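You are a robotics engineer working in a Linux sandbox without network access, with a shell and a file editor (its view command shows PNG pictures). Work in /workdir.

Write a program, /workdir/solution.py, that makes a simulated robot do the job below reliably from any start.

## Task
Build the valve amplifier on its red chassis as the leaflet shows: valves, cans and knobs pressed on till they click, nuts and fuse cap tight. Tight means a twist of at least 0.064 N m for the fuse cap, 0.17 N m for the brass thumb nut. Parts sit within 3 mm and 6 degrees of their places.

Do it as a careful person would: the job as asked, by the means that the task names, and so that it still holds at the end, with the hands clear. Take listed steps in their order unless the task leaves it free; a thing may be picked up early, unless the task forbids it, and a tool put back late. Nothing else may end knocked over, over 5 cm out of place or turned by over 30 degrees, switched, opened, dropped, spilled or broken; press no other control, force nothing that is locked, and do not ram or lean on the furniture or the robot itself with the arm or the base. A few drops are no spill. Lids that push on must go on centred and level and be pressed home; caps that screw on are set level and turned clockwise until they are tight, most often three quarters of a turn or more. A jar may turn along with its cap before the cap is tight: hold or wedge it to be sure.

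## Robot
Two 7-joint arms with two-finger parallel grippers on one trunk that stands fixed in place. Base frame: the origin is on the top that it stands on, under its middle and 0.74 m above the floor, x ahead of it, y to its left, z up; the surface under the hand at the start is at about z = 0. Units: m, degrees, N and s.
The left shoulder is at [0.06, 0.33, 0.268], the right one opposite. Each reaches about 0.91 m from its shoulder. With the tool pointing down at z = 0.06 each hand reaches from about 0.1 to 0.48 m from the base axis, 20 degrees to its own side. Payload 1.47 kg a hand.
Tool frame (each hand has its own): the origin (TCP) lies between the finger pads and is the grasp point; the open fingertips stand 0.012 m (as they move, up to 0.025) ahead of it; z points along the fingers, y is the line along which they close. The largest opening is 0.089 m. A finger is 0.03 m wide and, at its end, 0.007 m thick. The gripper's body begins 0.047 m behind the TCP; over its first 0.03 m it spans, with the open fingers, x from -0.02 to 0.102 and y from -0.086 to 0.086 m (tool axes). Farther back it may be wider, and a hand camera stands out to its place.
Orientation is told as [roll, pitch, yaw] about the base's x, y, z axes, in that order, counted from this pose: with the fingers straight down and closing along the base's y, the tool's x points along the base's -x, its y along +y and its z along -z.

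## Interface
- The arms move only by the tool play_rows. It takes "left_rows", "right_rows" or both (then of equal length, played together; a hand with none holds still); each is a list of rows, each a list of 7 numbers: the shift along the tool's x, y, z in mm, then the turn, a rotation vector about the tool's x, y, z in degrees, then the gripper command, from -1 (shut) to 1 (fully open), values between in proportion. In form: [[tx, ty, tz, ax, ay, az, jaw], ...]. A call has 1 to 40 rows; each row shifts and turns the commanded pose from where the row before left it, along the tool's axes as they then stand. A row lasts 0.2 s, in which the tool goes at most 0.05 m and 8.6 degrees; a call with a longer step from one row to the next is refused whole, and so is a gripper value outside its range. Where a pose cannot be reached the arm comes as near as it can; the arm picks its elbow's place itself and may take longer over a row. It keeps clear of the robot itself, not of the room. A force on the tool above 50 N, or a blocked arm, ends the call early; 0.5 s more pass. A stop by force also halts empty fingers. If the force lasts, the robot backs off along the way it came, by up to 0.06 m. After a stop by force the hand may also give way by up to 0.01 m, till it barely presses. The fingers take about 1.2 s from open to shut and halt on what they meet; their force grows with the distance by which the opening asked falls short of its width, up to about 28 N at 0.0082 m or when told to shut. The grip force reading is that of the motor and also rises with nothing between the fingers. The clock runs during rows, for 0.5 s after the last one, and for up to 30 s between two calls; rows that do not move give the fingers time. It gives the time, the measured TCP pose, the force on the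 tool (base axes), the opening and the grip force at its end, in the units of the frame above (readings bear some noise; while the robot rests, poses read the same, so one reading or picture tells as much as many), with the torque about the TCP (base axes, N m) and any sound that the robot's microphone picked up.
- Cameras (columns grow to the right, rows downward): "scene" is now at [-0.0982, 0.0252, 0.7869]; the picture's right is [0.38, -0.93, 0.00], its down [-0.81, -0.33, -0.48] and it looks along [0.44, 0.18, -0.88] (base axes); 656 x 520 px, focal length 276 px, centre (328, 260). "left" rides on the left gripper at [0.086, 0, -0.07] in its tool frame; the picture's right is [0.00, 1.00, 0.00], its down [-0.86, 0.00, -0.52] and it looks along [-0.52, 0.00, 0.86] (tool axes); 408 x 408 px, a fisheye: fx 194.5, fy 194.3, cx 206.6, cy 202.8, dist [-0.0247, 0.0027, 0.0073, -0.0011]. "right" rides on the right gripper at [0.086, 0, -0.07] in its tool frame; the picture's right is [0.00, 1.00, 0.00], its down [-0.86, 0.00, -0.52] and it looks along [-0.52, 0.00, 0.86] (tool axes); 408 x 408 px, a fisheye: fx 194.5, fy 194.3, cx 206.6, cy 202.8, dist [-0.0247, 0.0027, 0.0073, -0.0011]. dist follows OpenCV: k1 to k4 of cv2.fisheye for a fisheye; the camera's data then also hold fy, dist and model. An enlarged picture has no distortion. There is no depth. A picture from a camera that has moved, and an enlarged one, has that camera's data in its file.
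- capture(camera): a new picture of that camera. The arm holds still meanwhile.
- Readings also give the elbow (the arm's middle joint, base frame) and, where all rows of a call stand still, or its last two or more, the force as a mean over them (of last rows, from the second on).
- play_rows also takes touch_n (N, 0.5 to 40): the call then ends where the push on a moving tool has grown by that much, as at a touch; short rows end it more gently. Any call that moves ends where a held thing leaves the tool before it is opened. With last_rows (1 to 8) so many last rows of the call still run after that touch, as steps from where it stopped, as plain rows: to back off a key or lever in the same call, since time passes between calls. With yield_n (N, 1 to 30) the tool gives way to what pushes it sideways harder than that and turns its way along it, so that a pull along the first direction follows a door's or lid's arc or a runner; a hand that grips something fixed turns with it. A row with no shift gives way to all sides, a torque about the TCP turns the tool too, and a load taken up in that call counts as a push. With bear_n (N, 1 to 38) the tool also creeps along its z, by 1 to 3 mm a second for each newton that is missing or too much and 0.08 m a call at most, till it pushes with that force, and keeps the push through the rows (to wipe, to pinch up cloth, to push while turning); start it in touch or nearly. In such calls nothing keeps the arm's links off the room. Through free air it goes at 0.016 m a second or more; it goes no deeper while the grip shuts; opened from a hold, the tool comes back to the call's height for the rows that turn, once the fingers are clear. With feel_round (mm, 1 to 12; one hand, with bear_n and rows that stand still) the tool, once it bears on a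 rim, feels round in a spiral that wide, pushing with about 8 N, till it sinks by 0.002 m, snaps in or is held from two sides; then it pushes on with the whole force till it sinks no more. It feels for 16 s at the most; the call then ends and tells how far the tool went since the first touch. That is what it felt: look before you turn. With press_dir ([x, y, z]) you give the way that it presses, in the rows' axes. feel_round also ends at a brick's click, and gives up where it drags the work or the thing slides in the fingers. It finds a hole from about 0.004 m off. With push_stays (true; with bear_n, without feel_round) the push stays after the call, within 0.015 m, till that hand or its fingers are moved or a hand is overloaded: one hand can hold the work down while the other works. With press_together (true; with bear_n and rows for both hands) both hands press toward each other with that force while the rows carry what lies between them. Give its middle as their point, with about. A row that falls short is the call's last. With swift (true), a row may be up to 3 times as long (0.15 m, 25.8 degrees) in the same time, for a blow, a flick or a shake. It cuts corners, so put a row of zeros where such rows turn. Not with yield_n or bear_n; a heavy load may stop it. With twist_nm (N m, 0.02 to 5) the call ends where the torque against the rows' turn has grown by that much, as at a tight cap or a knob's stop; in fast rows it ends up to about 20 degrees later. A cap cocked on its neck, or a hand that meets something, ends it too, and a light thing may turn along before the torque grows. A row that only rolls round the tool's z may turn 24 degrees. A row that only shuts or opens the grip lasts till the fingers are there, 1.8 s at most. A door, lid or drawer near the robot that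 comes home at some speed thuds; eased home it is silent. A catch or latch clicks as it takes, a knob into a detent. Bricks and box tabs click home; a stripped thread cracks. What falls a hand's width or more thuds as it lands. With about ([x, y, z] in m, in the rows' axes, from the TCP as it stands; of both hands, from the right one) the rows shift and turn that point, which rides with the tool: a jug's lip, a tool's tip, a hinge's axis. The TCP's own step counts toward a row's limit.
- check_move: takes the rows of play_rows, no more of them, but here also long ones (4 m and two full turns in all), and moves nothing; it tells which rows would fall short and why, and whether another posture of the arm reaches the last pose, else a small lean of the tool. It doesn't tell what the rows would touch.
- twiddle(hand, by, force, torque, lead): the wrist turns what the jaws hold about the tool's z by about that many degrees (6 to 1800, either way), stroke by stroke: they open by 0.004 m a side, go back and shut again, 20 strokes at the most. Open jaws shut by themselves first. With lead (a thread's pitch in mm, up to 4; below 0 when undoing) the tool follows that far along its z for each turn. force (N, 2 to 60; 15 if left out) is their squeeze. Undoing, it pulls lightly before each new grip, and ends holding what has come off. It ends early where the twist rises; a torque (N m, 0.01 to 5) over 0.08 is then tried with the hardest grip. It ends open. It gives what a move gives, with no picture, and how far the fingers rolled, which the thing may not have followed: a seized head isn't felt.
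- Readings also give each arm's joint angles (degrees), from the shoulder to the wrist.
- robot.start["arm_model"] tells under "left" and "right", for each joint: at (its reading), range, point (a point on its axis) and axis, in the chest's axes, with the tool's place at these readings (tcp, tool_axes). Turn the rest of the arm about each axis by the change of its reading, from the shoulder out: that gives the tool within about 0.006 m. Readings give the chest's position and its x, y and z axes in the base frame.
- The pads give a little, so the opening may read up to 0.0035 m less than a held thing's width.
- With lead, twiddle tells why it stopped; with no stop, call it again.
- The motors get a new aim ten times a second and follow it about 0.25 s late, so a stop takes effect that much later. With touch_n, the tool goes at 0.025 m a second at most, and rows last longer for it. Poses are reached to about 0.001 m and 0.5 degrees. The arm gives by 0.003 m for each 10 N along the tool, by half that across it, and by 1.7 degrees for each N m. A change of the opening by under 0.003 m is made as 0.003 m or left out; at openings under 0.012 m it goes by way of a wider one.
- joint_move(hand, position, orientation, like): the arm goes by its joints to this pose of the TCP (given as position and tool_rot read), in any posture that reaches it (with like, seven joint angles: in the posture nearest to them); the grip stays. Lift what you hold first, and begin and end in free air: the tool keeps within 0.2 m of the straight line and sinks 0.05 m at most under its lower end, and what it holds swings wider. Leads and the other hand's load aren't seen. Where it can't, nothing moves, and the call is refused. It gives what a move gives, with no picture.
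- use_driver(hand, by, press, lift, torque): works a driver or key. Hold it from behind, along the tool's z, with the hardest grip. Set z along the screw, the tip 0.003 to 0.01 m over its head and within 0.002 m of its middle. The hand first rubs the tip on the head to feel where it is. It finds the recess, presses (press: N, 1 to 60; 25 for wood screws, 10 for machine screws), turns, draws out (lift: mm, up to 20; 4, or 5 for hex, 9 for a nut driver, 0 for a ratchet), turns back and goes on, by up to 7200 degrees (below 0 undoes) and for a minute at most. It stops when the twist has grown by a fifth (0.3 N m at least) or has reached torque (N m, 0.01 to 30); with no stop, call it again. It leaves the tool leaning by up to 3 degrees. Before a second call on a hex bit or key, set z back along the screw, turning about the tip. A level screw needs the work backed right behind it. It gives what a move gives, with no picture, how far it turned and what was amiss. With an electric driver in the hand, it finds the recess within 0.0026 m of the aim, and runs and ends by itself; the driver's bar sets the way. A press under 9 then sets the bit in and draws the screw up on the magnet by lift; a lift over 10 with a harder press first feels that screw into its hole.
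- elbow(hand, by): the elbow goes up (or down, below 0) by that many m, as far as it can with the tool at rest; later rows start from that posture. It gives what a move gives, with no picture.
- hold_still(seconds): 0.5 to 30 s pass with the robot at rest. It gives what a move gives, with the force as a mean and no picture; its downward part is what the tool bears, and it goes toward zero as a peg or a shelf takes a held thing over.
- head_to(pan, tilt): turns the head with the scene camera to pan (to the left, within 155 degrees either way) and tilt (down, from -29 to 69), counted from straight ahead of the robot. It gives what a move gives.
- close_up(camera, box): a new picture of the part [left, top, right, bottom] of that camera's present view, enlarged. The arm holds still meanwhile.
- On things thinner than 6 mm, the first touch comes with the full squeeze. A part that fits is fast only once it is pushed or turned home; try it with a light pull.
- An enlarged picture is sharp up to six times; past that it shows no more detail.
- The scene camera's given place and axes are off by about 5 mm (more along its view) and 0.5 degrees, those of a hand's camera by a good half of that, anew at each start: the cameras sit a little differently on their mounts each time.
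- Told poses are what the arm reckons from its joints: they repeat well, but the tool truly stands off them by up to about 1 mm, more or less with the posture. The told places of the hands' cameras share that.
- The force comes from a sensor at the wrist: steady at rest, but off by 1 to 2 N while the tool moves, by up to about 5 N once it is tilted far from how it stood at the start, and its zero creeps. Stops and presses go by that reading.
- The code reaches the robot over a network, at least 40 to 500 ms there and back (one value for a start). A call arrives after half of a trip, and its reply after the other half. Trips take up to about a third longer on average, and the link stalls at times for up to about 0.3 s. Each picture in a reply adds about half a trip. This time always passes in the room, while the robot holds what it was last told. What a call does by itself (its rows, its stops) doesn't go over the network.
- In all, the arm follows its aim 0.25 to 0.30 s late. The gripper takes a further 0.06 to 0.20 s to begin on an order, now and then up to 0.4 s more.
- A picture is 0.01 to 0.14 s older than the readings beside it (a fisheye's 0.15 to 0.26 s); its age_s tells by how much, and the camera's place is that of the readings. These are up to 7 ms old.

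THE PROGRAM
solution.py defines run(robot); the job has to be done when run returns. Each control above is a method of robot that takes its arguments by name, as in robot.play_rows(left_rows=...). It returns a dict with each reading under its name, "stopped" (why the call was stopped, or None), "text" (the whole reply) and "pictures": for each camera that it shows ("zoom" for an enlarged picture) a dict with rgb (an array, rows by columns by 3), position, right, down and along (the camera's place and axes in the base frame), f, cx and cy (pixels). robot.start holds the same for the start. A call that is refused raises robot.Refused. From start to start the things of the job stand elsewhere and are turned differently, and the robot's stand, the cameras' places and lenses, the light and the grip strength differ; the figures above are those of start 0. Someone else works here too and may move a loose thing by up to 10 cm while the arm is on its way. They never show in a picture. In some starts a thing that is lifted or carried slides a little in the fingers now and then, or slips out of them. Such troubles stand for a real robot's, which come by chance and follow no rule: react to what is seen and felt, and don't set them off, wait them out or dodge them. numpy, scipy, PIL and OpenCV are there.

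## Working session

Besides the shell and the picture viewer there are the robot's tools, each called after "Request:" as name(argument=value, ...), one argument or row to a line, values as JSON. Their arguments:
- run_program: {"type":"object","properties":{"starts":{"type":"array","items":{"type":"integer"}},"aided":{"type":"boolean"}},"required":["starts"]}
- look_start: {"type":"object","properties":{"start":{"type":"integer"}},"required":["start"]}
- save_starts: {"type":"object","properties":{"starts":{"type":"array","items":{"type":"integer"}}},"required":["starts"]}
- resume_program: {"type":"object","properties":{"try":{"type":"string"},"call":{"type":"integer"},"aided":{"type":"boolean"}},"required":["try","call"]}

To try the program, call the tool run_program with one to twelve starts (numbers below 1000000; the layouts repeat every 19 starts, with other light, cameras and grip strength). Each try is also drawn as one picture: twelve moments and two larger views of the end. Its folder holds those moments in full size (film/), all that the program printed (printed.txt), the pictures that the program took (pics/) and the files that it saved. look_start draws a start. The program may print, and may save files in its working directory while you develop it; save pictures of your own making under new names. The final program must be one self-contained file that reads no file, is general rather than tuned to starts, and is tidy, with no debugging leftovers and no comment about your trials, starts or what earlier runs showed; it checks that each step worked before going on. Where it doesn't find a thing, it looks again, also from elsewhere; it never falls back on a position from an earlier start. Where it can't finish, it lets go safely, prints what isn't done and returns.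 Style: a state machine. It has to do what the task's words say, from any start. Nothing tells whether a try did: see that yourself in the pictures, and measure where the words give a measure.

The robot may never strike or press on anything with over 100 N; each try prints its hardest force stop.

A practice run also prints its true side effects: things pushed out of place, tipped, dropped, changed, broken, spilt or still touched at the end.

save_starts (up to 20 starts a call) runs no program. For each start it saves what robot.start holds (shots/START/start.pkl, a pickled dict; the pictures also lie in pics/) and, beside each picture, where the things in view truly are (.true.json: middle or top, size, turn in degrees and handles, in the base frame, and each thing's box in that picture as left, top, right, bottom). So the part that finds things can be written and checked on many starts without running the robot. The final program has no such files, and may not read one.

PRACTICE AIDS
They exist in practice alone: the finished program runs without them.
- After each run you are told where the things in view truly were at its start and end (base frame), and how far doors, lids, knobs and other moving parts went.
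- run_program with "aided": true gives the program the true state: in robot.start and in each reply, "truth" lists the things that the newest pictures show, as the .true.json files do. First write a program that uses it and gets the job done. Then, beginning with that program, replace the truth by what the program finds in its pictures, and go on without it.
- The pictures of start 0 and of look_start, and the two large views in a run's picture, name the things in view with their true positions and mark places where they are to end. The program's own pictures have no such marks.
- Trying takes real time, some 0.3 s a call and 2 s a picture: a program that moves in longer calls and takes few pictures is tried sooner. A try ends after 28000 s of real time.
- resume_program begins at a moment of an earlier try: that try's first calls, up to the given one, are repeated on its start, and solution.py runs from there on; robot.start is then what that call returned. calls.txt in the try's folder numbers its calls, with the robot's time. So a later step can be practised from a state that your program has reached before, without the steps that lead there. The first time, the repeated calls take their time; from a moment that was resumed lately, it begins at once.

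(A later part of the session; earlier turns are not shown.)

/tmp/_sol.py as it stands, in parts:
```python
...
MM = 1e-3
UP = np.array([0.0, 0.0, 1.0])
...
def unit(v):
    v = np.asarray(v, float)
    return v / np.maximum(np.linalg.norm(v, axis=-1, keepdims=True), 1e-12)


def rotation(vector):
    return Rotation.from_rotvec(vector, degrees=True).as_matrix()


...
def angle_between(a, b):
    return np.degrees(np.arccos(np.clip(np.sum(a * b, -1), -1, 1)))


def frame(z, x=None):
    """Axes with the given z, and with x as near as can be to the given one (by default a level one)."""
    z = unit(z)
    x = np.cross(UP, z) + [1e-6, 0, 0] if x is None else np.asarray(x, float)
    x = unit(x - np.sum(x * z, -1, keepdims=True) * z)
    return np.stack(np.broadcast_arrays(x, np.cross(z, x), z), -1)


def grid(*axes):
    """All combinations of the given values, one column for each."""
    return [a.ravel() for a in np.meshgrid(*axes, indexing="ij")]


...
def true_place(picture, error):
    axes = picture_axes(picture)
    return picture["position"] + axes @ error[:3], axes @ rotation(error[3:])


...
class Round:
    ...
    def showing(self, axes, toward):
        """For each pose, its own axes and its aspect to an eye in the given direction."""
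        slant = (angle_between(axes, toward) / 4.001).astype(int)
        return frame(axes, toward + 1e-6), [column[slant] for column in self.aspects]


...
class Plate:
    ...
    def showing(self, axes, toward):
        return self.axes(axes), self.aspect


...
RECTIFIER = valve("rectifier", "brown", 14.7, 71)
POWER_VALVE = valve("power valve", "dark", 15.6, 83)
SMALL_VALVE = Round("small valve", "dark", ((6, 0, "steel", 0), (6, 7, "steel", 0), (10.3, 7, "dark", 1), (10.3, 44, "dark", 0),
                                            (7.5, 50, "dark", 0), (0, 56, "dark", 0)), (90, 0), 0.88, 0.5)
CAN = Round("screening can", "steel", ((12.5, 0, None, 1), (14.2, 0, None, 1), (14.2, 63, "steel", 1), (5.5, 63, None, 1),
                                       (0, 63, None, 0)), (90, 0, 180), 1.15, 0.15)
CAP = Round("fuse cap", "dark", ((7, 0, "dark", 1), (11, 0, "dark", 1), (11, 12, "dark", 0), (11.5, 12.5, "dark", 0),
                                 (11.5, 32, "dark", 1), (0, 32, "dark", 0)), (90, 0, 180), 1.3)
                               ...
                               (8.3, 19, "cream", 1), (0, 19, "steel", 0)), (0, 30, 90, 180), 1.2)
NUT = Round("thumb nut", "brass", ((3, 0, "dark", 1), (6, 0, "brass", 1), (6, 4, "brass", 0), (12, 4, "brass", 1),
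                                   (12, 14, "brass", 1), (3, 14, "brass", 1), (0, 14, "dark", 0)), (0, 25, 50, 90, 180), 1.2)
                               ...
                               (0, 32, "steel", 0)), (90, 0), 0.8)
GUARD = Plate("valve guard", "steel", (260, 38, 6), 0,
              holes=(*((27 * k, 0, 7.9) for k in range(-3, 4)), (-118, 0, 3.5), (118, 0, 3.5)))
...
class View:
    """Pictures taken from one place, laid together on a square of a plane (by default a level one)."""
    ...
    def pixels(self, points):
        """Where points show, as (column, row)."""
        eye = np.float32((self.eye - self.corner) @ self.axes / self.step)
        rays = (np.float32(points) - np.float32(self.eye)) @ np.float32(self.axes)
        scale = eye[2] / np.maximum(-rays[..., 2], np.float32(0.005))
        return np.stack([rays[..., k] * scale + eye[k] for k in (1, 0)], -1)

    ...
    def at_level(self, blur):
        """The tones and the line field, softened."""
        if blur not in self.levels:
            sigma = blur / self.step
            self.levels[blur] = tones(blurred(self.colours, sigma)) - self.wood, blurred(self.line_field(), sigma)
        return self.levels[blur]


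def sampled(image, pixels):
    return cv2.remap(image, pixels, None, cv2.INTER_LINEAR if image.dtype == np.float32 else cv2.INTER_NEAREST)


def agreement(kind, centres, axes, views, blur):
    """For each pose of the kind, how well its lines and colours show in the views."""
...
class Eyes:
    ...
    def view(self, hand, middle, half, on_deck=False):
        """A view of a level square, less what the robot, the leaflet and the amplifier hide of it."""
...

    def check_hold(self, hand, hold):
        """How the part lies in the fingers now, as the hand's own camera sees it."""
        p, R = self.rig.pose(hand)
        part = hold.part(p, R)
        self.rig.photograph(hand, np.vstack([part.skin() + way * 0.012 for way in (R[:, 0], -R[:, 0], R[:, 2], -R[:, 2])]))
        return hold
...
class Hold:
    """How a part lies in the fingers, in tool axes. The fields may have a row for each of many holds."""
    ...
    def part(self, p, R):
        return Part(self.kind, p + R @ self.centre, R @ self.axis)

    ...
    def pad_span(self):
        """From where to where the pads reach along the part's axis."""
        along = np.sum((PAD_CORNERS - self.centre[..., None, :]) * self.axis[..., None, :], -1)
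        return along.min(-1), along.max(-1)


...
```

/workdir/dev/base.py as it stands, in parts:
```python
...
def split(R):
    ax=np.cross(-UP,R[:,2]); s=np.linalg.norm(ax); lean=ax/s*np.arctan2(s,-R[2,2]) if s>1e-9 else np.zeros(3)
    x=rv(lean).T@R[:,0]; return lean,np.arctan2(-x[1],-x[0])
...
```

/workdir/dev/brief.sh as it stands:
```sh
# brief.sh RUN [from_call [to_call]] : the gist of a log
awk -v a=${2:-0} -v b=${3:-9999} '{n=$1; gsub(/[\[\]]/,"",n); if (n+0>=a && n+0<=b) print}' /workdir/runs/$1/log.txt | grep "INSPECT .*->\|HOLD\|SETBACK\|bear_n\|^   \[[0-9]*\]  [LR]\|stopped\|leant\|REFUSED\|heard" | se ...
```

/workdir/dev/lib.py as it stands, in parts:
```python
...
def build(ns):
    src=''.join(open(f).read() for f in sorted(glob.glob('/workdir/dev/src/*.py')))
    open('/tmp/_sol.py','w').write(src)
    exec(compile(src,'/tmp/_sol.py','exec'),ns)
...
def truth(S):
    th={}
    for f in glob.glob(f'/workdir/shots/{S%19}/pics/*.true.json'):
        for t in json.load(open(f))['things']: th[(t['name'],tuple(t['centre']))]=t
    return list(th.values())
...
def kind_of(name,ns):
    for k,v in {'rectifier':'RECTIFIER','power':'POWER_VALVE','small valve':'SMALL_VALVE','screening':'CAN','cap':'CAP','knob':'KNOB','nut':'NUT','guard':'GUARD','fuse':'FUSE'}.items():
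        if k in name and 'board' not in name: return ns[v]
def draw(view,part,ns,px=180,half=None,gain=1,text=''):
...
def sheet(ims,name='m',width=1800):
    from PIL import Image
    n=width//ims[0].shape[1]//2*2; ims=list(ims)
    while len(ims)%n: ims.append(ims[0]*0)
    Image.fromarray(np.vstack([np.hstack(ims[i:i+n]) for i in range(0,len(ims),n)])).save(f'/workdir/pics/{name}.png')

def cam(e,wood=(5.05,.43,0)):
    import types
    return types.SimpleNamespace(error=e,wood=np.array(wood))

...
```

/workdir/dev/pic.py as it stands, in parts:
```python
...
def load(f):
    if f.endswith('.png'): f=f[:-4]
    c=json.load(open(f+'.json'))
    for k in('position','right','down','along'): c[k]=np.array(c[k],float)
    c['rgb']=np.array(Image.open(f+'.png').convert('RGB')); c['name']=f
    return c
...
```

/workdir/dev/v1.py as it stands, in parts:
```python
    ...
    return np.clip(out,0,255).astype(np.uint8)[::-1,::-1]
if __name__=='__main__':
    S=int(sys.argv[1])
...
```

```bash
cd /workdir/dev; cat > h1.py <<'E'
from lib import *
build(globals()); G=globals()
import types
np.set_printoptions(precision=1,suppress=True,linewidth=200)
K={k.name:k for k in G.values() if isinstance(k,(Round,Plate))}
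KEY={'rectifier':'rectifier','power valve':'power','small valve':'small','screening can':'screening can','fuse cap':'fuse cap','knob':'knob','thumb nut':'nut','fuse':'fuse','valve guard':'guard'}
def cases(pat='*'):
    for f in sorted(glob.glob(f'/workdir/runs/{pat}/rec.pkl')):
        for r in pickle.load(open(f,'rb')):
            if r['tag']=='check_hold' and r['truth']:
                n,c,a,w=r['hold']; h=Hold(K[n],c,a,w,0); part=h.part(*r['pose'])
                T=[t for t in r['truth'] if KEY[n] in t['name'] and 'board' not in t['name'] and (n!='fuse' or t['name']=='fuse')]
                if T: yield f.split('/')[3][:3]+'_'+f.split('/')[3][-3:]+f":{r['n']}",r,h,min(T,key=lambda t:np.linalg.norm(t['centre']-part.centre))
def mkview(r,h,centre=None):
    p,R=r['pose']; part=h.part(p,R); eye=true_place(r['pic'],r['error'])[0]
    half=min(np.hypot(h.kind.length/2,h.kind.radius),.05)+.012
    return View([r['pic']],cam(r['error'],r['wood']),part.centre,half,half/200,frame(eye-part.centre,R[:,1]))
def lines_only(kind,centres,axes,view,blur):
    own,(points,across,outline,faces,colours)=kind.showing(axes,unit(view.eye-centres))
    points,beside=(view.pixels(some@np.float32(np.swapaxes(own,1,2))+np.float32(centres[:,None])) for some in(points,points+MM*across))
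    (u,v),(even,odd)=np.moveaxis(beside-points,-1,0),np.moveaxis(sampled(view.at_level(blur)[1],points),-1,0)
    w=sampled(view.seen,points)
    return (((even*(u*u-v*v)+odd*2*u*v)/(u*u+v*v+1e-6))*w).mean(1)/(w.mean(1)+.1)
def fit(h,pose,view,tol=0.0):
    p,R=pose; best=np.zeros((1,3))
    def ev(o,blur):
        c=h.centre+np.c_[o[:,0],0*o[:,0],o[:,1]]*MM; a=rotation(np.outer(o[:,2],[0,1,0]))@h.axis
        return lines_only(h.kind,p+c@R.T,a@R.T,view,blur)-tol*np.linalg.norm(o*[1,.6,.4],axis=1)
    for blur,step,n,keep in((1.0,1.5,8,8),(.5,.6,3,3),(.3,.25,3,1)):
        s=np.arange(-n,n+1)*step; o=(best[:,None]+np.stack(grid(s,s,2*s[n-min(n,5):n+min(n,5)+1]),1)).reshape(-1,3)
        sc=ev(o,blur*MM); k=np.argsort(-sc)[:keep]; best=o[k]
    o=best[0]
    return replace(h,centre=h.centre+np.array([o[0],0,o[1]])*MM,axis=rotation([0,o[2],0])@h.axis),sc[k[0]]
if __name__=='__main__':
    ims=[]; E=[]
    for name,r,h,t in cases(sys.argv[1] if len(sys.argv)>1 else '*'):
        if abs(t['tilt']-180)<3: continue
        p,R=r['pose']; v=mkview(r,h); t0=time.time(); g,s=fit(h,r['pose'],v,float(os.environ.get('TOL',.004)))
        e0,e1=((x.part(p,R).centre-t['centre'])@R*1e3 for x in(h,g)); E.append([e0,e1])
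        print(name,h.kind.name[:9].ljust(9),f'phi{np.degrees(np.arctan2(h.axis[0],-h.axis[2])):4.0f}',e0,'->',e1,f"tilt {angle_between(h.part(p,R).axis,UP):.0f}->{angle_between(g.part(p,R).axis,UP):.0f}/{t['tilt']} s{s:.2f}")
        ims.append(draw(v,g.part(p,R),G,225,half=min(h.kind.length/2,.04)+.012,text=name,gain=1.3))
    E=np.array(E); print(np.sqrt((E**2).mean(0)).round(2).tolist()); sheet(ims[:40]); sheet(ims[40:],'m2')
E
python h1.py
```

```text
018_100:63 rectifier phi-105 [ 1.6 -0.9 -1.1] -> [ 1.9 -0.9 -2. ] tilt 45->45/47 s0.61
018_100:75 rectifier phi  -0 [ 1.9 -0.2  1.7] -> [-5.2 -0.2 -1.1] tilt 0->17/2 s0.68
018_100:96 power val phi   0 [ 0.  -0.2  1. ] -> [-2.5 -0.2  4.4] tilt 0->1/1 s0.78
018_100:117 power val phi  -0 [ 0.1  0.4 -0.4] -> [-4.7  0.4  7.7] tilt 0->4/1 s0.61
018_100:137 small val phi -90 [ 0.2 -0.1  0.5] -> [-2.5 -0.1  1.7] tilt 45->41/44 s0.78
018_100:149 small val phi   0 [-0.3 -0.7  0.1] -> [-2.5 -0.7  1.7] tilt 0->1/0 s0.83
018_100:169 small val phi -90 [-1.4 -0.6  1.7] -> [-5.6 -0.6  4.4] tilt 45->39/43 s0.62
018_101:64 rectifier phi  90 [0.  0.  0.4] -> [ 2.1  0.  -2.8] tilt 45->36/43 s0.58
018_101:76 rectifier phi   0 [-0.   0.1  0.4] -> [-4.1  0.1  4.4] tilt 0->4/2 s0.71
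018_101:96 power val phi-120 [-1.5 -0.3 -0.9] -> [-0.6 -0.3  4.7] tilt 70->79/73 s0.72
018_101:108 power val phi   0 [ 0.8 -0.  -4.9] -> [ 1.1 -0.  -0.7] tilt 0->1/1 s0.81
018_101:129 power val phi  -0 [-0.2  0.3 -0.1] -> [ 2.2  0.3 -2.5] tilt 0->2/0 s0.59
018_101:168 small val phi -90 [-0.3 -0.1 -1.3] -> [-2.1 -0.1  1.8] tilt 45->49/50 s0.63
018_101:180 small val phi   0 [ 0.5  0.1 -1.2] -> [ 1.9  0.1 -3.5] tilt 0->4/4 s0.64
018_102:62 rectifier phi -90 [1.  0.2 1.1] -> [0.7 0.2 2. ] tilt 45->46/46 s0.71
018_102:74 rectifier phi   0 [ 0.1 -0.5  0.5] -> [ 2.2 -0.5 -2.9] tilt 0->2/1 s0.80
018_102:94 power val phi -90 [0.1 0.2 0.6] -> [0.4 0.2 1.5] tilt 45->46/46 s0.72
018_102:106 power val phi  -0 [-1.  -0.6 -0.4] -> [-0.4 -0.6 -0. ] tilt 0->1/1 s0.80
018_102:126 power val phi-105 [0.4 0.5 0.3] -> [0.4 0.5 1.8] tilt 45->46/46 s0.64
018_102:138 power val phi   0 [-0.7 -0.5  0.7] -> [-4.3 -0.5 -1.1] tilt 0->18/1 s0.54
018_102:174 small val phi -90 [-0.6 -0.1  1. ] -> [-6.1 -0.1  5.7] tilt 45->44/45 s0.58
018_102:186 small val phi   0 [ 0.3 -0.4 -1.3] -> [ 0.3 -0.4  2.3] tilt 0->4/0 s0.72
018_114:63 rectifier phi  90 [-0.4 -0.1 -0. ] -> [-0.6 -0.1  0.2] tilt 45->38/44 s0.74
018_114:75 rectifier phi  -0 [-0.4  0.6  0.6] -> [-0.2  0.6 -0.5] tilt 0->0/1 s0.81
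018_114:95 power val phi 180 [0.6 0.2 3. ] -> [4.6 0.2 0.5] tilt 90->94/90 s0.53
019_103:62 small val phi  90 [ 1.3 -0.3  0.2] -> [ 0.1 -0.3  9.1] tilt 46->31/46 s0.73
019_103:74 small val phi   0 [ 0.6 -0.2 -0.8] -> [-2.4 -0.2  3.6] tilt 0->2/1 s0.83
019_103:94 screening phi -90 [-1.9 -0.3  0.1] -> [-1.3 -0.3  3. ] tilt 45->44/45 s0.63
019_103:106 screening phi   0 [ 0.1 -0.  -1.9] -> [ 0.8 -0.   0.2] tilt 0->1/0 s1.05
019_103:127 valve gua phi  90 [ 0.4 -0.5  1.4] -> [-0.5 -0.5  1.1] tilt 90->89/1 s0.70
019_103:148 thumb nut phi   0 [-0.9  0.1  0.1] -> [-2.3  0.1  2.7] tilt 0->3/0 s1.19
019_103:200 fuse      phi -15 [ 2.9  0.4 -0.3] -> [ 2.1  0.4 -1.7] tilt 0->12/10 s0.33
019_103:242 fuse cap  phi -90 [ 0. -0.  0.] -> [-0.9 -0.   1.9] tilt 45->44/44 s1.15
019_103:254 fuse cap  phi -30 [ 0.3  0.2 -0.6] -> [-3.2  0.2  8.6] tilt 1->14/1 s0.96
019_104:63 small val phi -90 [-0.5  0.4  0.5] -> [-4.3  0.4  3.7] tilt 45->47/46 s0.63
019_104:75 small val phi   0 [ 0.5 -0.2  0.3] -> [ 4.1 -0.2 -4. ] tilt 0->10/1 s0.68
019_104:95 screening phi -90 [ 0.5  0.2 -0.9] -> [-2.1  0.2  1.3] tilt 45->42/45 s0.76
019_104:107 screening phi   0 [-0.3 -0.2  0.3] -> [ 0.7 -0.2 -0.3] tilt 0->1/0 s0.96
019_104:128 valve gua phi  90 [-1.5  0.2  3.3] -> [ 3.9  0.2 -0.2] tilt 90->92/1 s0.84
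019_104:149 thumb nut phi  -0 [-0.3  0.2 -0.1] -> [-1.4  0.2  2.2] tilt 0->0/0 s1.11
019_104:204 fuse      phi  -0 [-1.   0.  -0.2] -> [-13.4   0.  -14.8] tilt 0->2/10 s0.20
019_104:214 fuse      phi  -0 [-1.   0.1  0.9] -> [-14.3   0.1 -13.6] tilt 0->4/14 s0.12
019_104:234 fuse cap  phi -90 [ 0.5  0.7 -0. ] -> [-12.6   0.7  10.7] tilt 45->32/46 s0.55
019_104:246 fuse cap  phi   0 [-0.3  0.3  5.2] -> [-0.4  0.3  2.2] tilt 0->5/1 s0.76
019_104:255 fuse cap  phi   0 [-1.  -0.1  4.8] -> [-1.  -0.1  2.1] tilt 0->9/5 s0.90
019_104:264 fuse cap  phi   0 [-1.5  0.4  4.3] -> [-0.9  0.4  2.6] tilt 0->12/5 s0.78
019_105:79 small val phi  90 [1.8 0.2 0.8] -> [1.2 0.2 9.5] tilt 45->35/44 s0.88
019_105:91 small val phi   0 [-0.  -0.  -2.1] -> [-0.6 -0.   0.6] tilt 0->1/1 s0.79
019_105:111 screening phi  90 [ 0.2  0.1 -0.2] -> [ 1.1  0.1 -1.3] tilt 45->44/45 s0.87
019_105:123 screening phi  -0 [ 0.7 -0.5 -1.5] -> [ 0.  -0.5  0. ] tilt 0->0/1 s0.91
019_105:145 valve gua phi  90 [-0.7 -0.5  2. ] -> [-0.9 -0.5  0.2] tilt 90->91/1 s0.89
019_105:168 thumb nut phi   0 [-0.8  0.4  0.9] -> [-2.7  0.4  2.6] tilt 0->1/0 s1.52
019_105:217 fuse      phi -45 [-0.1  0.5  1.4] -> [-13.2   0.5   4.8] tilt 0->15/1 s0.60
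019_105:237 fuse cap  phi -90 [ 1.5 -0.2 -0.8] -> [-5.9 -0.2  5.4] tilt 45->44/43 s0.43
019_105:249 fuse cap  phi -45 [ 1.3 -0.5  0.9] -> [-1.1 -0.5  1.1] tilt 0->2/2 s1.30
019_114:63 small val phi -90 [-1.6 -0.2  0.2] -> [-1.6 -0.2  0.5] tilt 45->44/44 s0.59
019_114:75 small val phi   0 [ 0.3 -0.3 -2.1] -> [-0.  -0.3  0.6] tilt 1->1/1 s0.76
019_114:95 screening phi -90 [ 0.4 -0.4 -0.3] -> [-0.4 -0.4 -0.4] tilt 45->45/45 s0.82
019_114:107 screening phi   0 [-0.   0.6  0. ] -> [ 1.8  0.6 -0. ] tilt 0->0/0 s1.07
[[0.92, 0.36, 1.64], [4.27, 0.36, 4.43]]
```

```bash
cd /workdir; awk '$1+0>=233 && $1+0<=248' runs/019_start104/log.txt | sed 's/ q\[[^]]*\]//; s/play_rows //; s/press_dir=\[[^]]*\]//' | cut -c1-200; awk '$1+0>=96 && $1+0<=104' runs/018_start101/log.txt | sed 's/ q\[[^]]*\]//; s/play_rows //; s/press_dir=\[[^]]*\]//' | cut -c1-200; cd dev; python - <<'E'
from lib import *
for run,ns,key in(('019_start104',range(230,256),'fuse cap'),('018_start101',range(90,110),'power')):
    for r in pickle.load(open(f'/workdir/runs/{run}/rec.pkl','rb')):
        if r['n'] in ns and r['hold']:
            p,R=r['pose']; print(r['n'],r['tag'],r['hand'],(r['hold'][1]*1e3).round(1),[((np.array(t['centre'])-p)@R*1e3).round(1) for t in r['truth'] if key in t['name'] and np.linalg.norm(t['centre']-p)<.08])
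E
```

```text
233 391.4 left_rows=9 swift=True  L [309.6,100.1,319.7] [44.7,0.0,-179.8] F[-0.1,-0.9,1.6] T[0.25,-0.01,-0.02] w47.1/0.0
234 391.4 close_up camera=right 
235 392.6 left_rows=2  L [311.2,62.8,284.6] [45.0,-0.5,179.8] F[-0.4,-0.9,1.4] T[0.22,-0.04,0.01] w47.1/0.1
236 394.0 left_rows=1 touch_n=4  L [309.8,49.4,270.3] [44.9,0.1,179.8] F[0.0,-0.7,1.4] T[0.23,0.0,-0.04] w47.1/0.1
237 395.6 left_rows=1  L [310.1,49.3,270.4] [44.9,0.1,179.9] F[0.6,0.0,1.5] T[0.31,0.04,0.03] w22.9/27.9
238 396.9 right_rows=1  R [310.2,3.2,251.0] [0.2,-45.5,89.8] F[0.4,-0.4,-0.1] T[0.06,0.02,0.04] w32.9/0.0
239 397.9 right_rows=2  R [310.8,-39.6,293.3] [0.1,-45.6,89.8] F[0.4,-0.5,-0.1] T[0.05,0.02,0.03] w32.9/0.1
240 400.3 right_rows=8 swift=True  R [396.7,-453.3,279.4] [0.1,-0.1,160.0] F[0.4,-0.4,0.2] T[0.07,0.04,0.01] w32.9/0.1
241 400.3 check_move left_rows=10  every row is in reach
242 403.0 left_rows=10 swift=True  L [230.6,326.1,229.4] [0.0,0.2,40.0] F[-0.3,-0.1,-0.1] T[0.0,-0.05,-0.03] w22.9/27.9
243 403.0 close_up camera=left 
244 403.0 check_move left_rows=10  every row is in reach
245 405.5 left_rows=7 swift=True  L [216.6,135.3,142.0] [0.1,0.0,0.0] F[-0.3,0.0,0.0] T[0.0,-0.04,-0.03] w22.9/28.3
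246 405.5 close_up camera=left 
247 406.9 left_rows=1 touch_n=4  L [217.0,134.7,126.2] [0.1,0.0,0.0] F[-0.3,-0.1,-0.2] T[0.0,-0.03,-0.03] w22.9/28.2
248 415.4 left_rows=3 bear_n=8  feel_round=3  L [215.6,135.4,93.3] [-0.7,-0.2,-0.1] F[0.0,-0.9,0.2] T[0.13,0.01,-0.03] w22.9/27.9 the left tool went since the first touch: [-0.002, 0.0017, -0.0058] st
96 131.6 close_up camera=right 
97 133.2 left_rows=2  L [332.8,10.7,275.2] [70.4,-0.1,-179.7] F[-0.2,0.0,0.3] T[0.01,-0.03,0.02] w53.2/0.0
98 135.6 left_rows=2 touch_n=4  L [332.0,-25.9,262.3] [70.2,0.4,-179.8] F[0.2,0.2,0.1] T[-0.03,-0.01,-0.02] w53.2/0.1
99 137.4 left_rows=1  L [332.1,-24.8,261.3] [70.0,0.3,-179.6] F[1.0,2.1,-0.4] T[0.06,-0.02,0.12] w29.6/28.1
100 139.5 right_rows=1  R [332.6,-101.1,256.4] [-0.3,-50.0,90.5] F[-0.8,-0.3,0.3] T[-0.11,0.04,-0.01] w40.8/0.1
101 140.7 right_rows=2  R [332.9,-145.8,293.4] [-0.4,-50.1,90.4] F[-0.6,-0.1,0.3] T[-0.14,0.05,0.01] w40.8/0.1
102 142.8 right_rows=6 swift=True  R [398.2,-452.7,282.0] [0.5,-0.2,160.1] F[0.0,0.0,0.1] T[-0.01,0.0,0.0] w40.8/0.1
103 142.8 check_move left_rows=14  every row is in reach
104 146.8 left_rows=14 swift=True  L [108.1,194.6,228.9] [-0.1,-0.2,-119.9] F[0.3,-0.2,-0.2] T[0.02,0.04,0.0] w29.2/27.9
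234 check_hold right [-17.   -0.   18.9] [array([-17.4,  -0.7,  18.9])]
243 check_chassis left [ 0.3 -0.  29.2] [array([ 0.4,  0.3, 26.4])]
246 check_hold left [ 0.3 -0.  29.2] [array([ 0.6, -0.3, 24. ])]
252 check_chassis left [ 0.3 -0.  29.2] [array([ 1.1,  0.4, 24.7])]
255 check_hold left [ 0.3 -0.  29.2] [array([ 1.3,  0.1, 24.4])]
96 check_hold right [-21.6   0.   34.1] [array([-20.2,   0.3,  35.1])]
105 check_chassis left [ 0.2 -0.  36.2] [array([-0.4,  0.3, 40.9])]
108 check_hold left [ 0.2 -0.  36.2] [array([-0.6,  0. , 41.1])]
```

```bash
cd /workdir/dev; cat > h2.py <<'E'
from h1 import *
def fit2(h,pose,view,T):
    p,R=pose; best=np.zeros((1,3)); side=np.cross([0,1,0],h.axis)
    def holds(o):
        turn=rotation(np.outer(o[:,2],[0,1,0])); pivot=h.centre+h.axis*np.clip(h.pad_span(),-h.kind.length/2,h.kind.length/2).mean()
        return pivot+(turn@(h.centre-pivot+MM*(o[:,:1]*h.axis+o[:,1:2]*side))[...,None])[...,0],turn@h.axis
    def ev(o,blur):
        c,a=holds(o)
        if os.environ.get('A'): s=agreement(h.kind,p+c@R.T,a@R.T,[view],blur)
        else: s=lines_only(h.kind,p+c@R.T,a@R.T,view,blur)
        return s-np.abs(o)@T
    for blur,steps,ns,keep in((1.0,(1,1.5,3),(12,2,4),8),(.5,(.4,.6,1.2),(3,2,2),3),(.3,(.15,.25,.5),(3,2,2),1)):
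        o=(best[:,None]+np.stack(grid(*(np.arange(-n,n+1)*s for s,n in zip(steps,ns))),1)).reshape(-1,3)
        sc=ev(o,blur*MM); k=np.argsort(-sc)[:keep]; best=o[k]
    c,a=holds(best)
    return replace(h,centre=c[0],axis=a[0]),sc[k[0]]
if __name__=='__main__':
    T=np.array(eval(os.environ.get('T','[.01,.1,.012]'))); E=[]; ims=[]
    for name,r,h,t in cases(sys.argv[1] if len(sys.argv)>1 else '*'):
        if abs(t['tilt']-180)<3 or (h.axis[2]>-.6 and h.kind is not GUARD): continue
        p,R=r['pose']; v=mkview(r,h); g,s=fit2(h,r['pose'],v,T)
        e0,e1=((x.part(p,R).centre-t['centre'])@R*1e3 for x in(h,g)); E.append([e0,e1])
        alt=[(fit2(replace(h,centre=h.centre+d*MM*h.axis),r['pose'],v,T)[0].part(p,R).centre-t['centre'])@R@h.axis*1e3 for d in(-6,6)]
        if os.environ.get('V') or np.abs(e1).max()>1.6 or np.abs(alt).max()>2: print(name,h.kind.name[:9].ljust(9),f'phi{np.degrees(np.arctan2(h.axis[0],-h.axis[2])):4.0f}',e0,'->',e1,f"tilt {angle_between(h.part(p,R).axis,UP):.0f}->{angle_between(g.part(p,R).axis,UP):.0f}/{t['tilt']} s{s:.2f}",np.array(alt))
        ims.append(draw(v,g.part(p,R),G,225,half=min(h.kind.length/2,.04)+.012,text=name,gain=1.3))
    E=np.array(E); print(len(E),np.sqrt((E**2).mean(0)).round(2).tolist()); sheet(ims[:40])
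E
A=1 python h2.py; python h2.py
```

```text
018_100:96 power val phi   0 [ 0.  -0.2  1. ] -> [-0.1 -0.2  1.6] tilt 0->1/1 s0.93 [-3.1 -1.6]
018_100:117 power val phi  -0 [ 0.1  0.4 -0.4] -> [0.1 0.4 0.8] tilt 0->0/1 s0.62 [-4.3  1. ]
018_101:76 rectifier phi   0 [-0.   0.1  0.4] -> [0.2 0.1 0.5] tilt 0->1/2 s0.91 [-5.3 -0.6]
018_101:108 power val phi   0 [ 0.8 -0.  -4.9] -> [-4.2 -0.   0.4] tilt 0->9/1 s0.96 [-0.1 -0.8]
018_102:186 small val phi   0 [ 0.3 -0.4 -1.3] -> [-0.6 -0.4  3.1] tilt 0->3/0 s0.92 [-3.3 -3.3]
019_103:200 fuse      phi -15 [ 2.9  0.4 -0.3] -> [3.5 0.4 0.1] tilt 0->4/10 s0.35 [-1.2  4.4]
019_104:128 valve gua phi  90 [-1.5  0.2  3.3] -> [0.1 0.2 4.6] tilt 90->94/1 s1.17 [0.1 0.3]
019_104:204 fuse      phi  -0 [-1.   0.  -0.2] -> [-0.9  0.  10.4] tilt 0->0/10 s0.17 [-10.4  19.7]
019_104:214 fuse      phi  -0 [-1.   0.1  0.9] -> [-1.   0.1 10.4] tilt 0->0/14 s0.17 [-10.4  17.8]
019_104:246 fuse cap  phi   0 [-0.3  0.3  5.2] -> [0.2 0.3 1.7] tilt 0->4/1 s0.93 [-1.9 -1.5]
019_104:264 fuse cap  phi   0 [-1.5  0.4  4.3] -> [-0.7  0.4  3.1] tilt 0->5/5 s0.99 [-2.4 -1.6]
019_105:145 valve gua phi  90 [-0.7 -0.5  2. ] -> [-2.4 -0.5  2. ] tilt 90->92/1 s1.29 [-2.5 -2.4]
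019_105:217 fuse      phi -45 [-0.1  0.5  1.4] -> [-4.8  0.5 -3.5] tilt 0->2/1 s0.85 [5.8 5.9]
019_114:75 small val phi   0 [ 0.3 -0.3 -2.1] -> [-0.5 -0.3  2.7] tilt 1->3/1 s0.90 [-2.8 -2.7]
36 [[0.87, 0.37, 1.96], [1.41, 0.37, 2.92]]
018_100:75 rectifier phi  -0 [ 1.9 -0.2  1.7] -> [ 1.7 -0.2 -0.9] tilt 0->1/2 s0.60 [0.9 2.6]
018_100:96 power val phi   0 [ 0.  -0.2  1. ] -> [-0.3 -0.2  2.6] tilt 0->2/1 s0.69 [-2.7 -0. ]
018_100:117 power val phi  -0 [ 0.1  0.4 -0.4] -> [ 0.3  0.4 -0.1] tilt 0->1/1 s0.50 [-4.3  0.1]
018_102:186 small val phi   0 [ 0.3 -0.4 -1.3] -> [ 0.1 -0.4  0.8] tilt 0->1/0 s0.71 [-3.2 -0.8]
019_103:200 fuse      phi -15 [ 2.9  0.4 -0.3] -> [3.3 0.4 0.3] tilt 0->2/10 s0.23 [-1.3  4.4]
019_104:128 valve gua phi  90 [-1.5  0.2  3.3] -> [-0.4  0.2  4.4] tilt 90->93/1 s0.71 [-0.4  0.5]
019_104:204 fuse      phi  -0 [-1.   0.  -0.2] -> [-1.   0.  -1.4] tilt 0->0/10 s0.01 [-4.6  6.7]
019_104:214 fuse      phi  -0 [-1.   0.1  0.9] -> [-1.2  0.1  4.2] tilt 0->1/14 s0.01 [-4.3  6.6]
019_104:246 fuse cap  phi   0 [-0.3  0.3  5.2] -> [-0.2  0.3  2.4] tilt 0->0/1 s0.67 [-14.7  -1.4]
019_104:255 fuse cap  phi   0 [-1.  -0.1  4.8] -> [-0.5 -0.1  1.8] tilt 0->4/5 s0.76 [-1.5 -1.6]
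019_104:264 fuse cap  phi   0 [-1.5  0.4  4.3] -> [-0.3  0.4  2. ] tilt 0->9/5 s0.66 [-2.4 -1.6]
019_105:145 valve gua phi  90 [-0.7 -0.5  2. ] -> [-2.4 -0.5  2. ] tilt 90->92/1 s0.81 [-2.5 -2.4]
019_105:217 fuse      phi -45 [-0.1  0.5  1.4] -> [0.1 0.5 1.6] tilt 0->0/1 s0.49 [-1.2  5.9]
36 [[0.87, 0.37, 1.96], [0.89, 0.37, 1.5]]
```

View /workdir/pics/m.png

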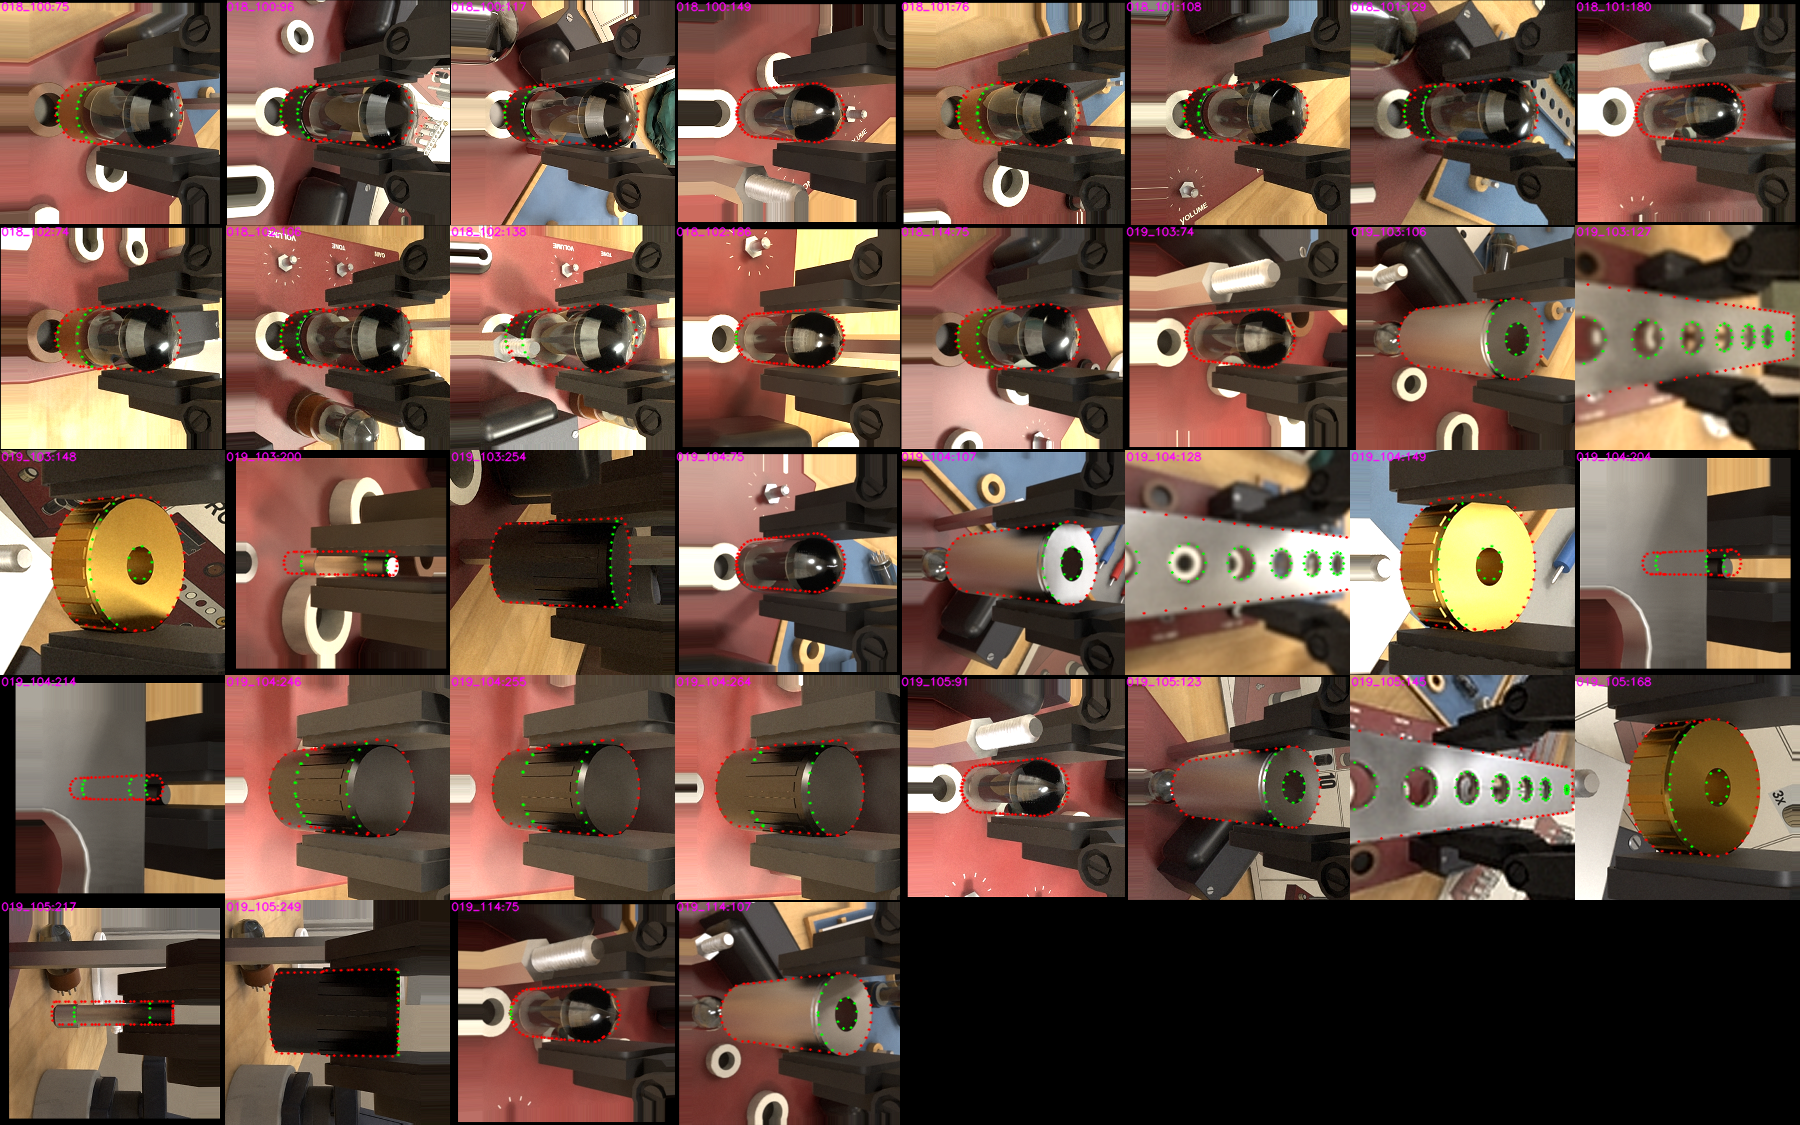

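```bash
cd /workdir; for r in 103 104 105 114; do sed -n '/== FIT first can/,/== CHOOSE/p' runs/019_start$r/log.txt | sed 's/ q\[[^]]*\]//; s/play_rows //; s/press_dir=\[[^]]*\]//' | grep -A1 bear_n | cut -c1-330; done; sed -n '/== FIT first small/,/== CHOOSE/p' runs/019_start105/log.txt | grep bear_n | sed 's/ q\[[^]]*\]//; s/play_rows //; s/press_dir=\[[^]]*\]//' | cut -c1-330; cd dev; python - <<'E'
from lib import *
print([(t['centre'],t['foot_top_z']) for S in (0,1,2) for t in truth(S) if 'guard' in t['name'] and 'board' not in t['name']])
for s in(103,104,105,114):
  R=pickle.load(open(f'/workdir/runs/019_start{s}/rec.pkl','rb')); L={}
  for r in R:
    for t in r['truth']:
        if ('screening' in t['name'] or 'small' in t['name']) and t['centre'][2]>.06 and t['centre'][2]<.09: L[t['name']]=(t['centre'],t['tilt'],t.get('foot_top_z'))
  print(s,L)
E
```

```text
108 155.9 right_rows=3 bear_n=28  feel_round=3  R [393.4,184.4,121.0] [-1.2,1.0,-139.7] F[-2.0,0.8,1.0] T[-0.1,-0.08,0.02] w29.2/27.9 the right tool went since the first touch: [0.0019, -0.0007, -0.013] heard: snap stopped in row 3 (right hand): it sank and bears again, or is held from two sides
109 157.3 right_rows=1  R [393.7,184.2,120.9] [-1.2,0.9,-139.7] F[0.2,0.4,0.2] T[-0.07,0.03,0.0] w38.4/0.0
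109 158.7 right_rows=3 bear_n=28  feel_round=3  R [269.7,308.4,107.0] [-1.5,0.7,39.8] F[0.0,-1.4,1.1] T[0.19,0.01,0.02] w27.6/27.6 the right tool went since the first touch: [0.0002, 0.0025, -0.0015] heard: snap stopped in row 3 (right hand): it sank and bears again, or is held from two sides
110 160.2 right_rows=1  R [269.8,308.5,107.0] [-2.0,0.8,39.8] F[0.3,0.0,-0.3] T[0.0,0.04,0.0] w38.1/0.1
125 192.8 right_rows=3 bear_n=28  feel_round=3  R [354.5,279.0,114.0] [1.1,-0.6,-10.3] F[2.4,5.1,7.1] T[0.36,-0.08,0.0] w29.1/27.7 the right tool went since the first touch: [-0.0003, -0.0019, -0.0011]
126 194.0 right_rows=1 touch_n=4  R [354.2,279.7,114.3] [0.7,-0.8,-10.2] F[1.4,1.7,0.5] T[0.16,0.0,0.0] w29.1/28.0 stopped in row 1 (right hand): the force on the tool changed by as much as was asked
109 162.0 right_rows=3 bear_n=28  feel_round=3  R [366.7,239.4,111.6] [-0.5,0.6,-110.1] F[-2.0,-0.5,2.3] T[-0.03,-0.29,0.0] w27.6/27.5 the right tool went since the first touch: [0.0027, 0.0006, -0.01] heard: snap stopped in row 3 (right hand): it sank and bears again, or is held from two sides
110 163.3 right_rows=1  R [366.7,239.4,111.5] [-0.5,0.6,-110.1] F[0.3,0.1,0.0] T[-0.01,0.04,-0.02] w38.1/0.1
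93 125.8 right_rows=3 bear_n=28  feel_round=5  R [354.4,280.7,103.1] [0.2,1.0,-129.8] F[0.0,-0.2,0.7] T[0.05,0.02,0.01] w20.8/28.2 the right tool went since the first touch: [0.0004, 0.0008, -0.0065] heard: snap stopped in row 3 (right hand): it sank and bears again, or is held from two sides
[([0.375, -0.07, 0.02], [0.017, 0.023]), ([0.376, -0.081, 0.02], [0.017, 0.023]), ([0.375, -0.07, 0.02], [0.017, 0.023])]
103 {'small valve': ([0.393, 0.184, 0.075], 0, [0.047, 0.103]), 'screening can': ([0.393, 0.185, 0.077], 0, [0.045, 0.108])}
104 {'small valve': ([0.268, 0.314, 0.075], 1, [0.047, 0.104]), 'screening can': ([0.268, 0.314, 0.077], 0, [0.045, 0.108])}
105 {'small valve': ([0.355, 0.281, 0.075], 0, [0.047, 0.103]), 'screening can': ([0.355, 0.281, 0.078], 0, [0.046, 0.109])}
114 {'small valve': ([0.365, 0.24, 0.075], 2, [0.047, 0.104]), 'screening can': ([0.366, 0.24, 0.077], 0, [0.045, 0.108])}
```

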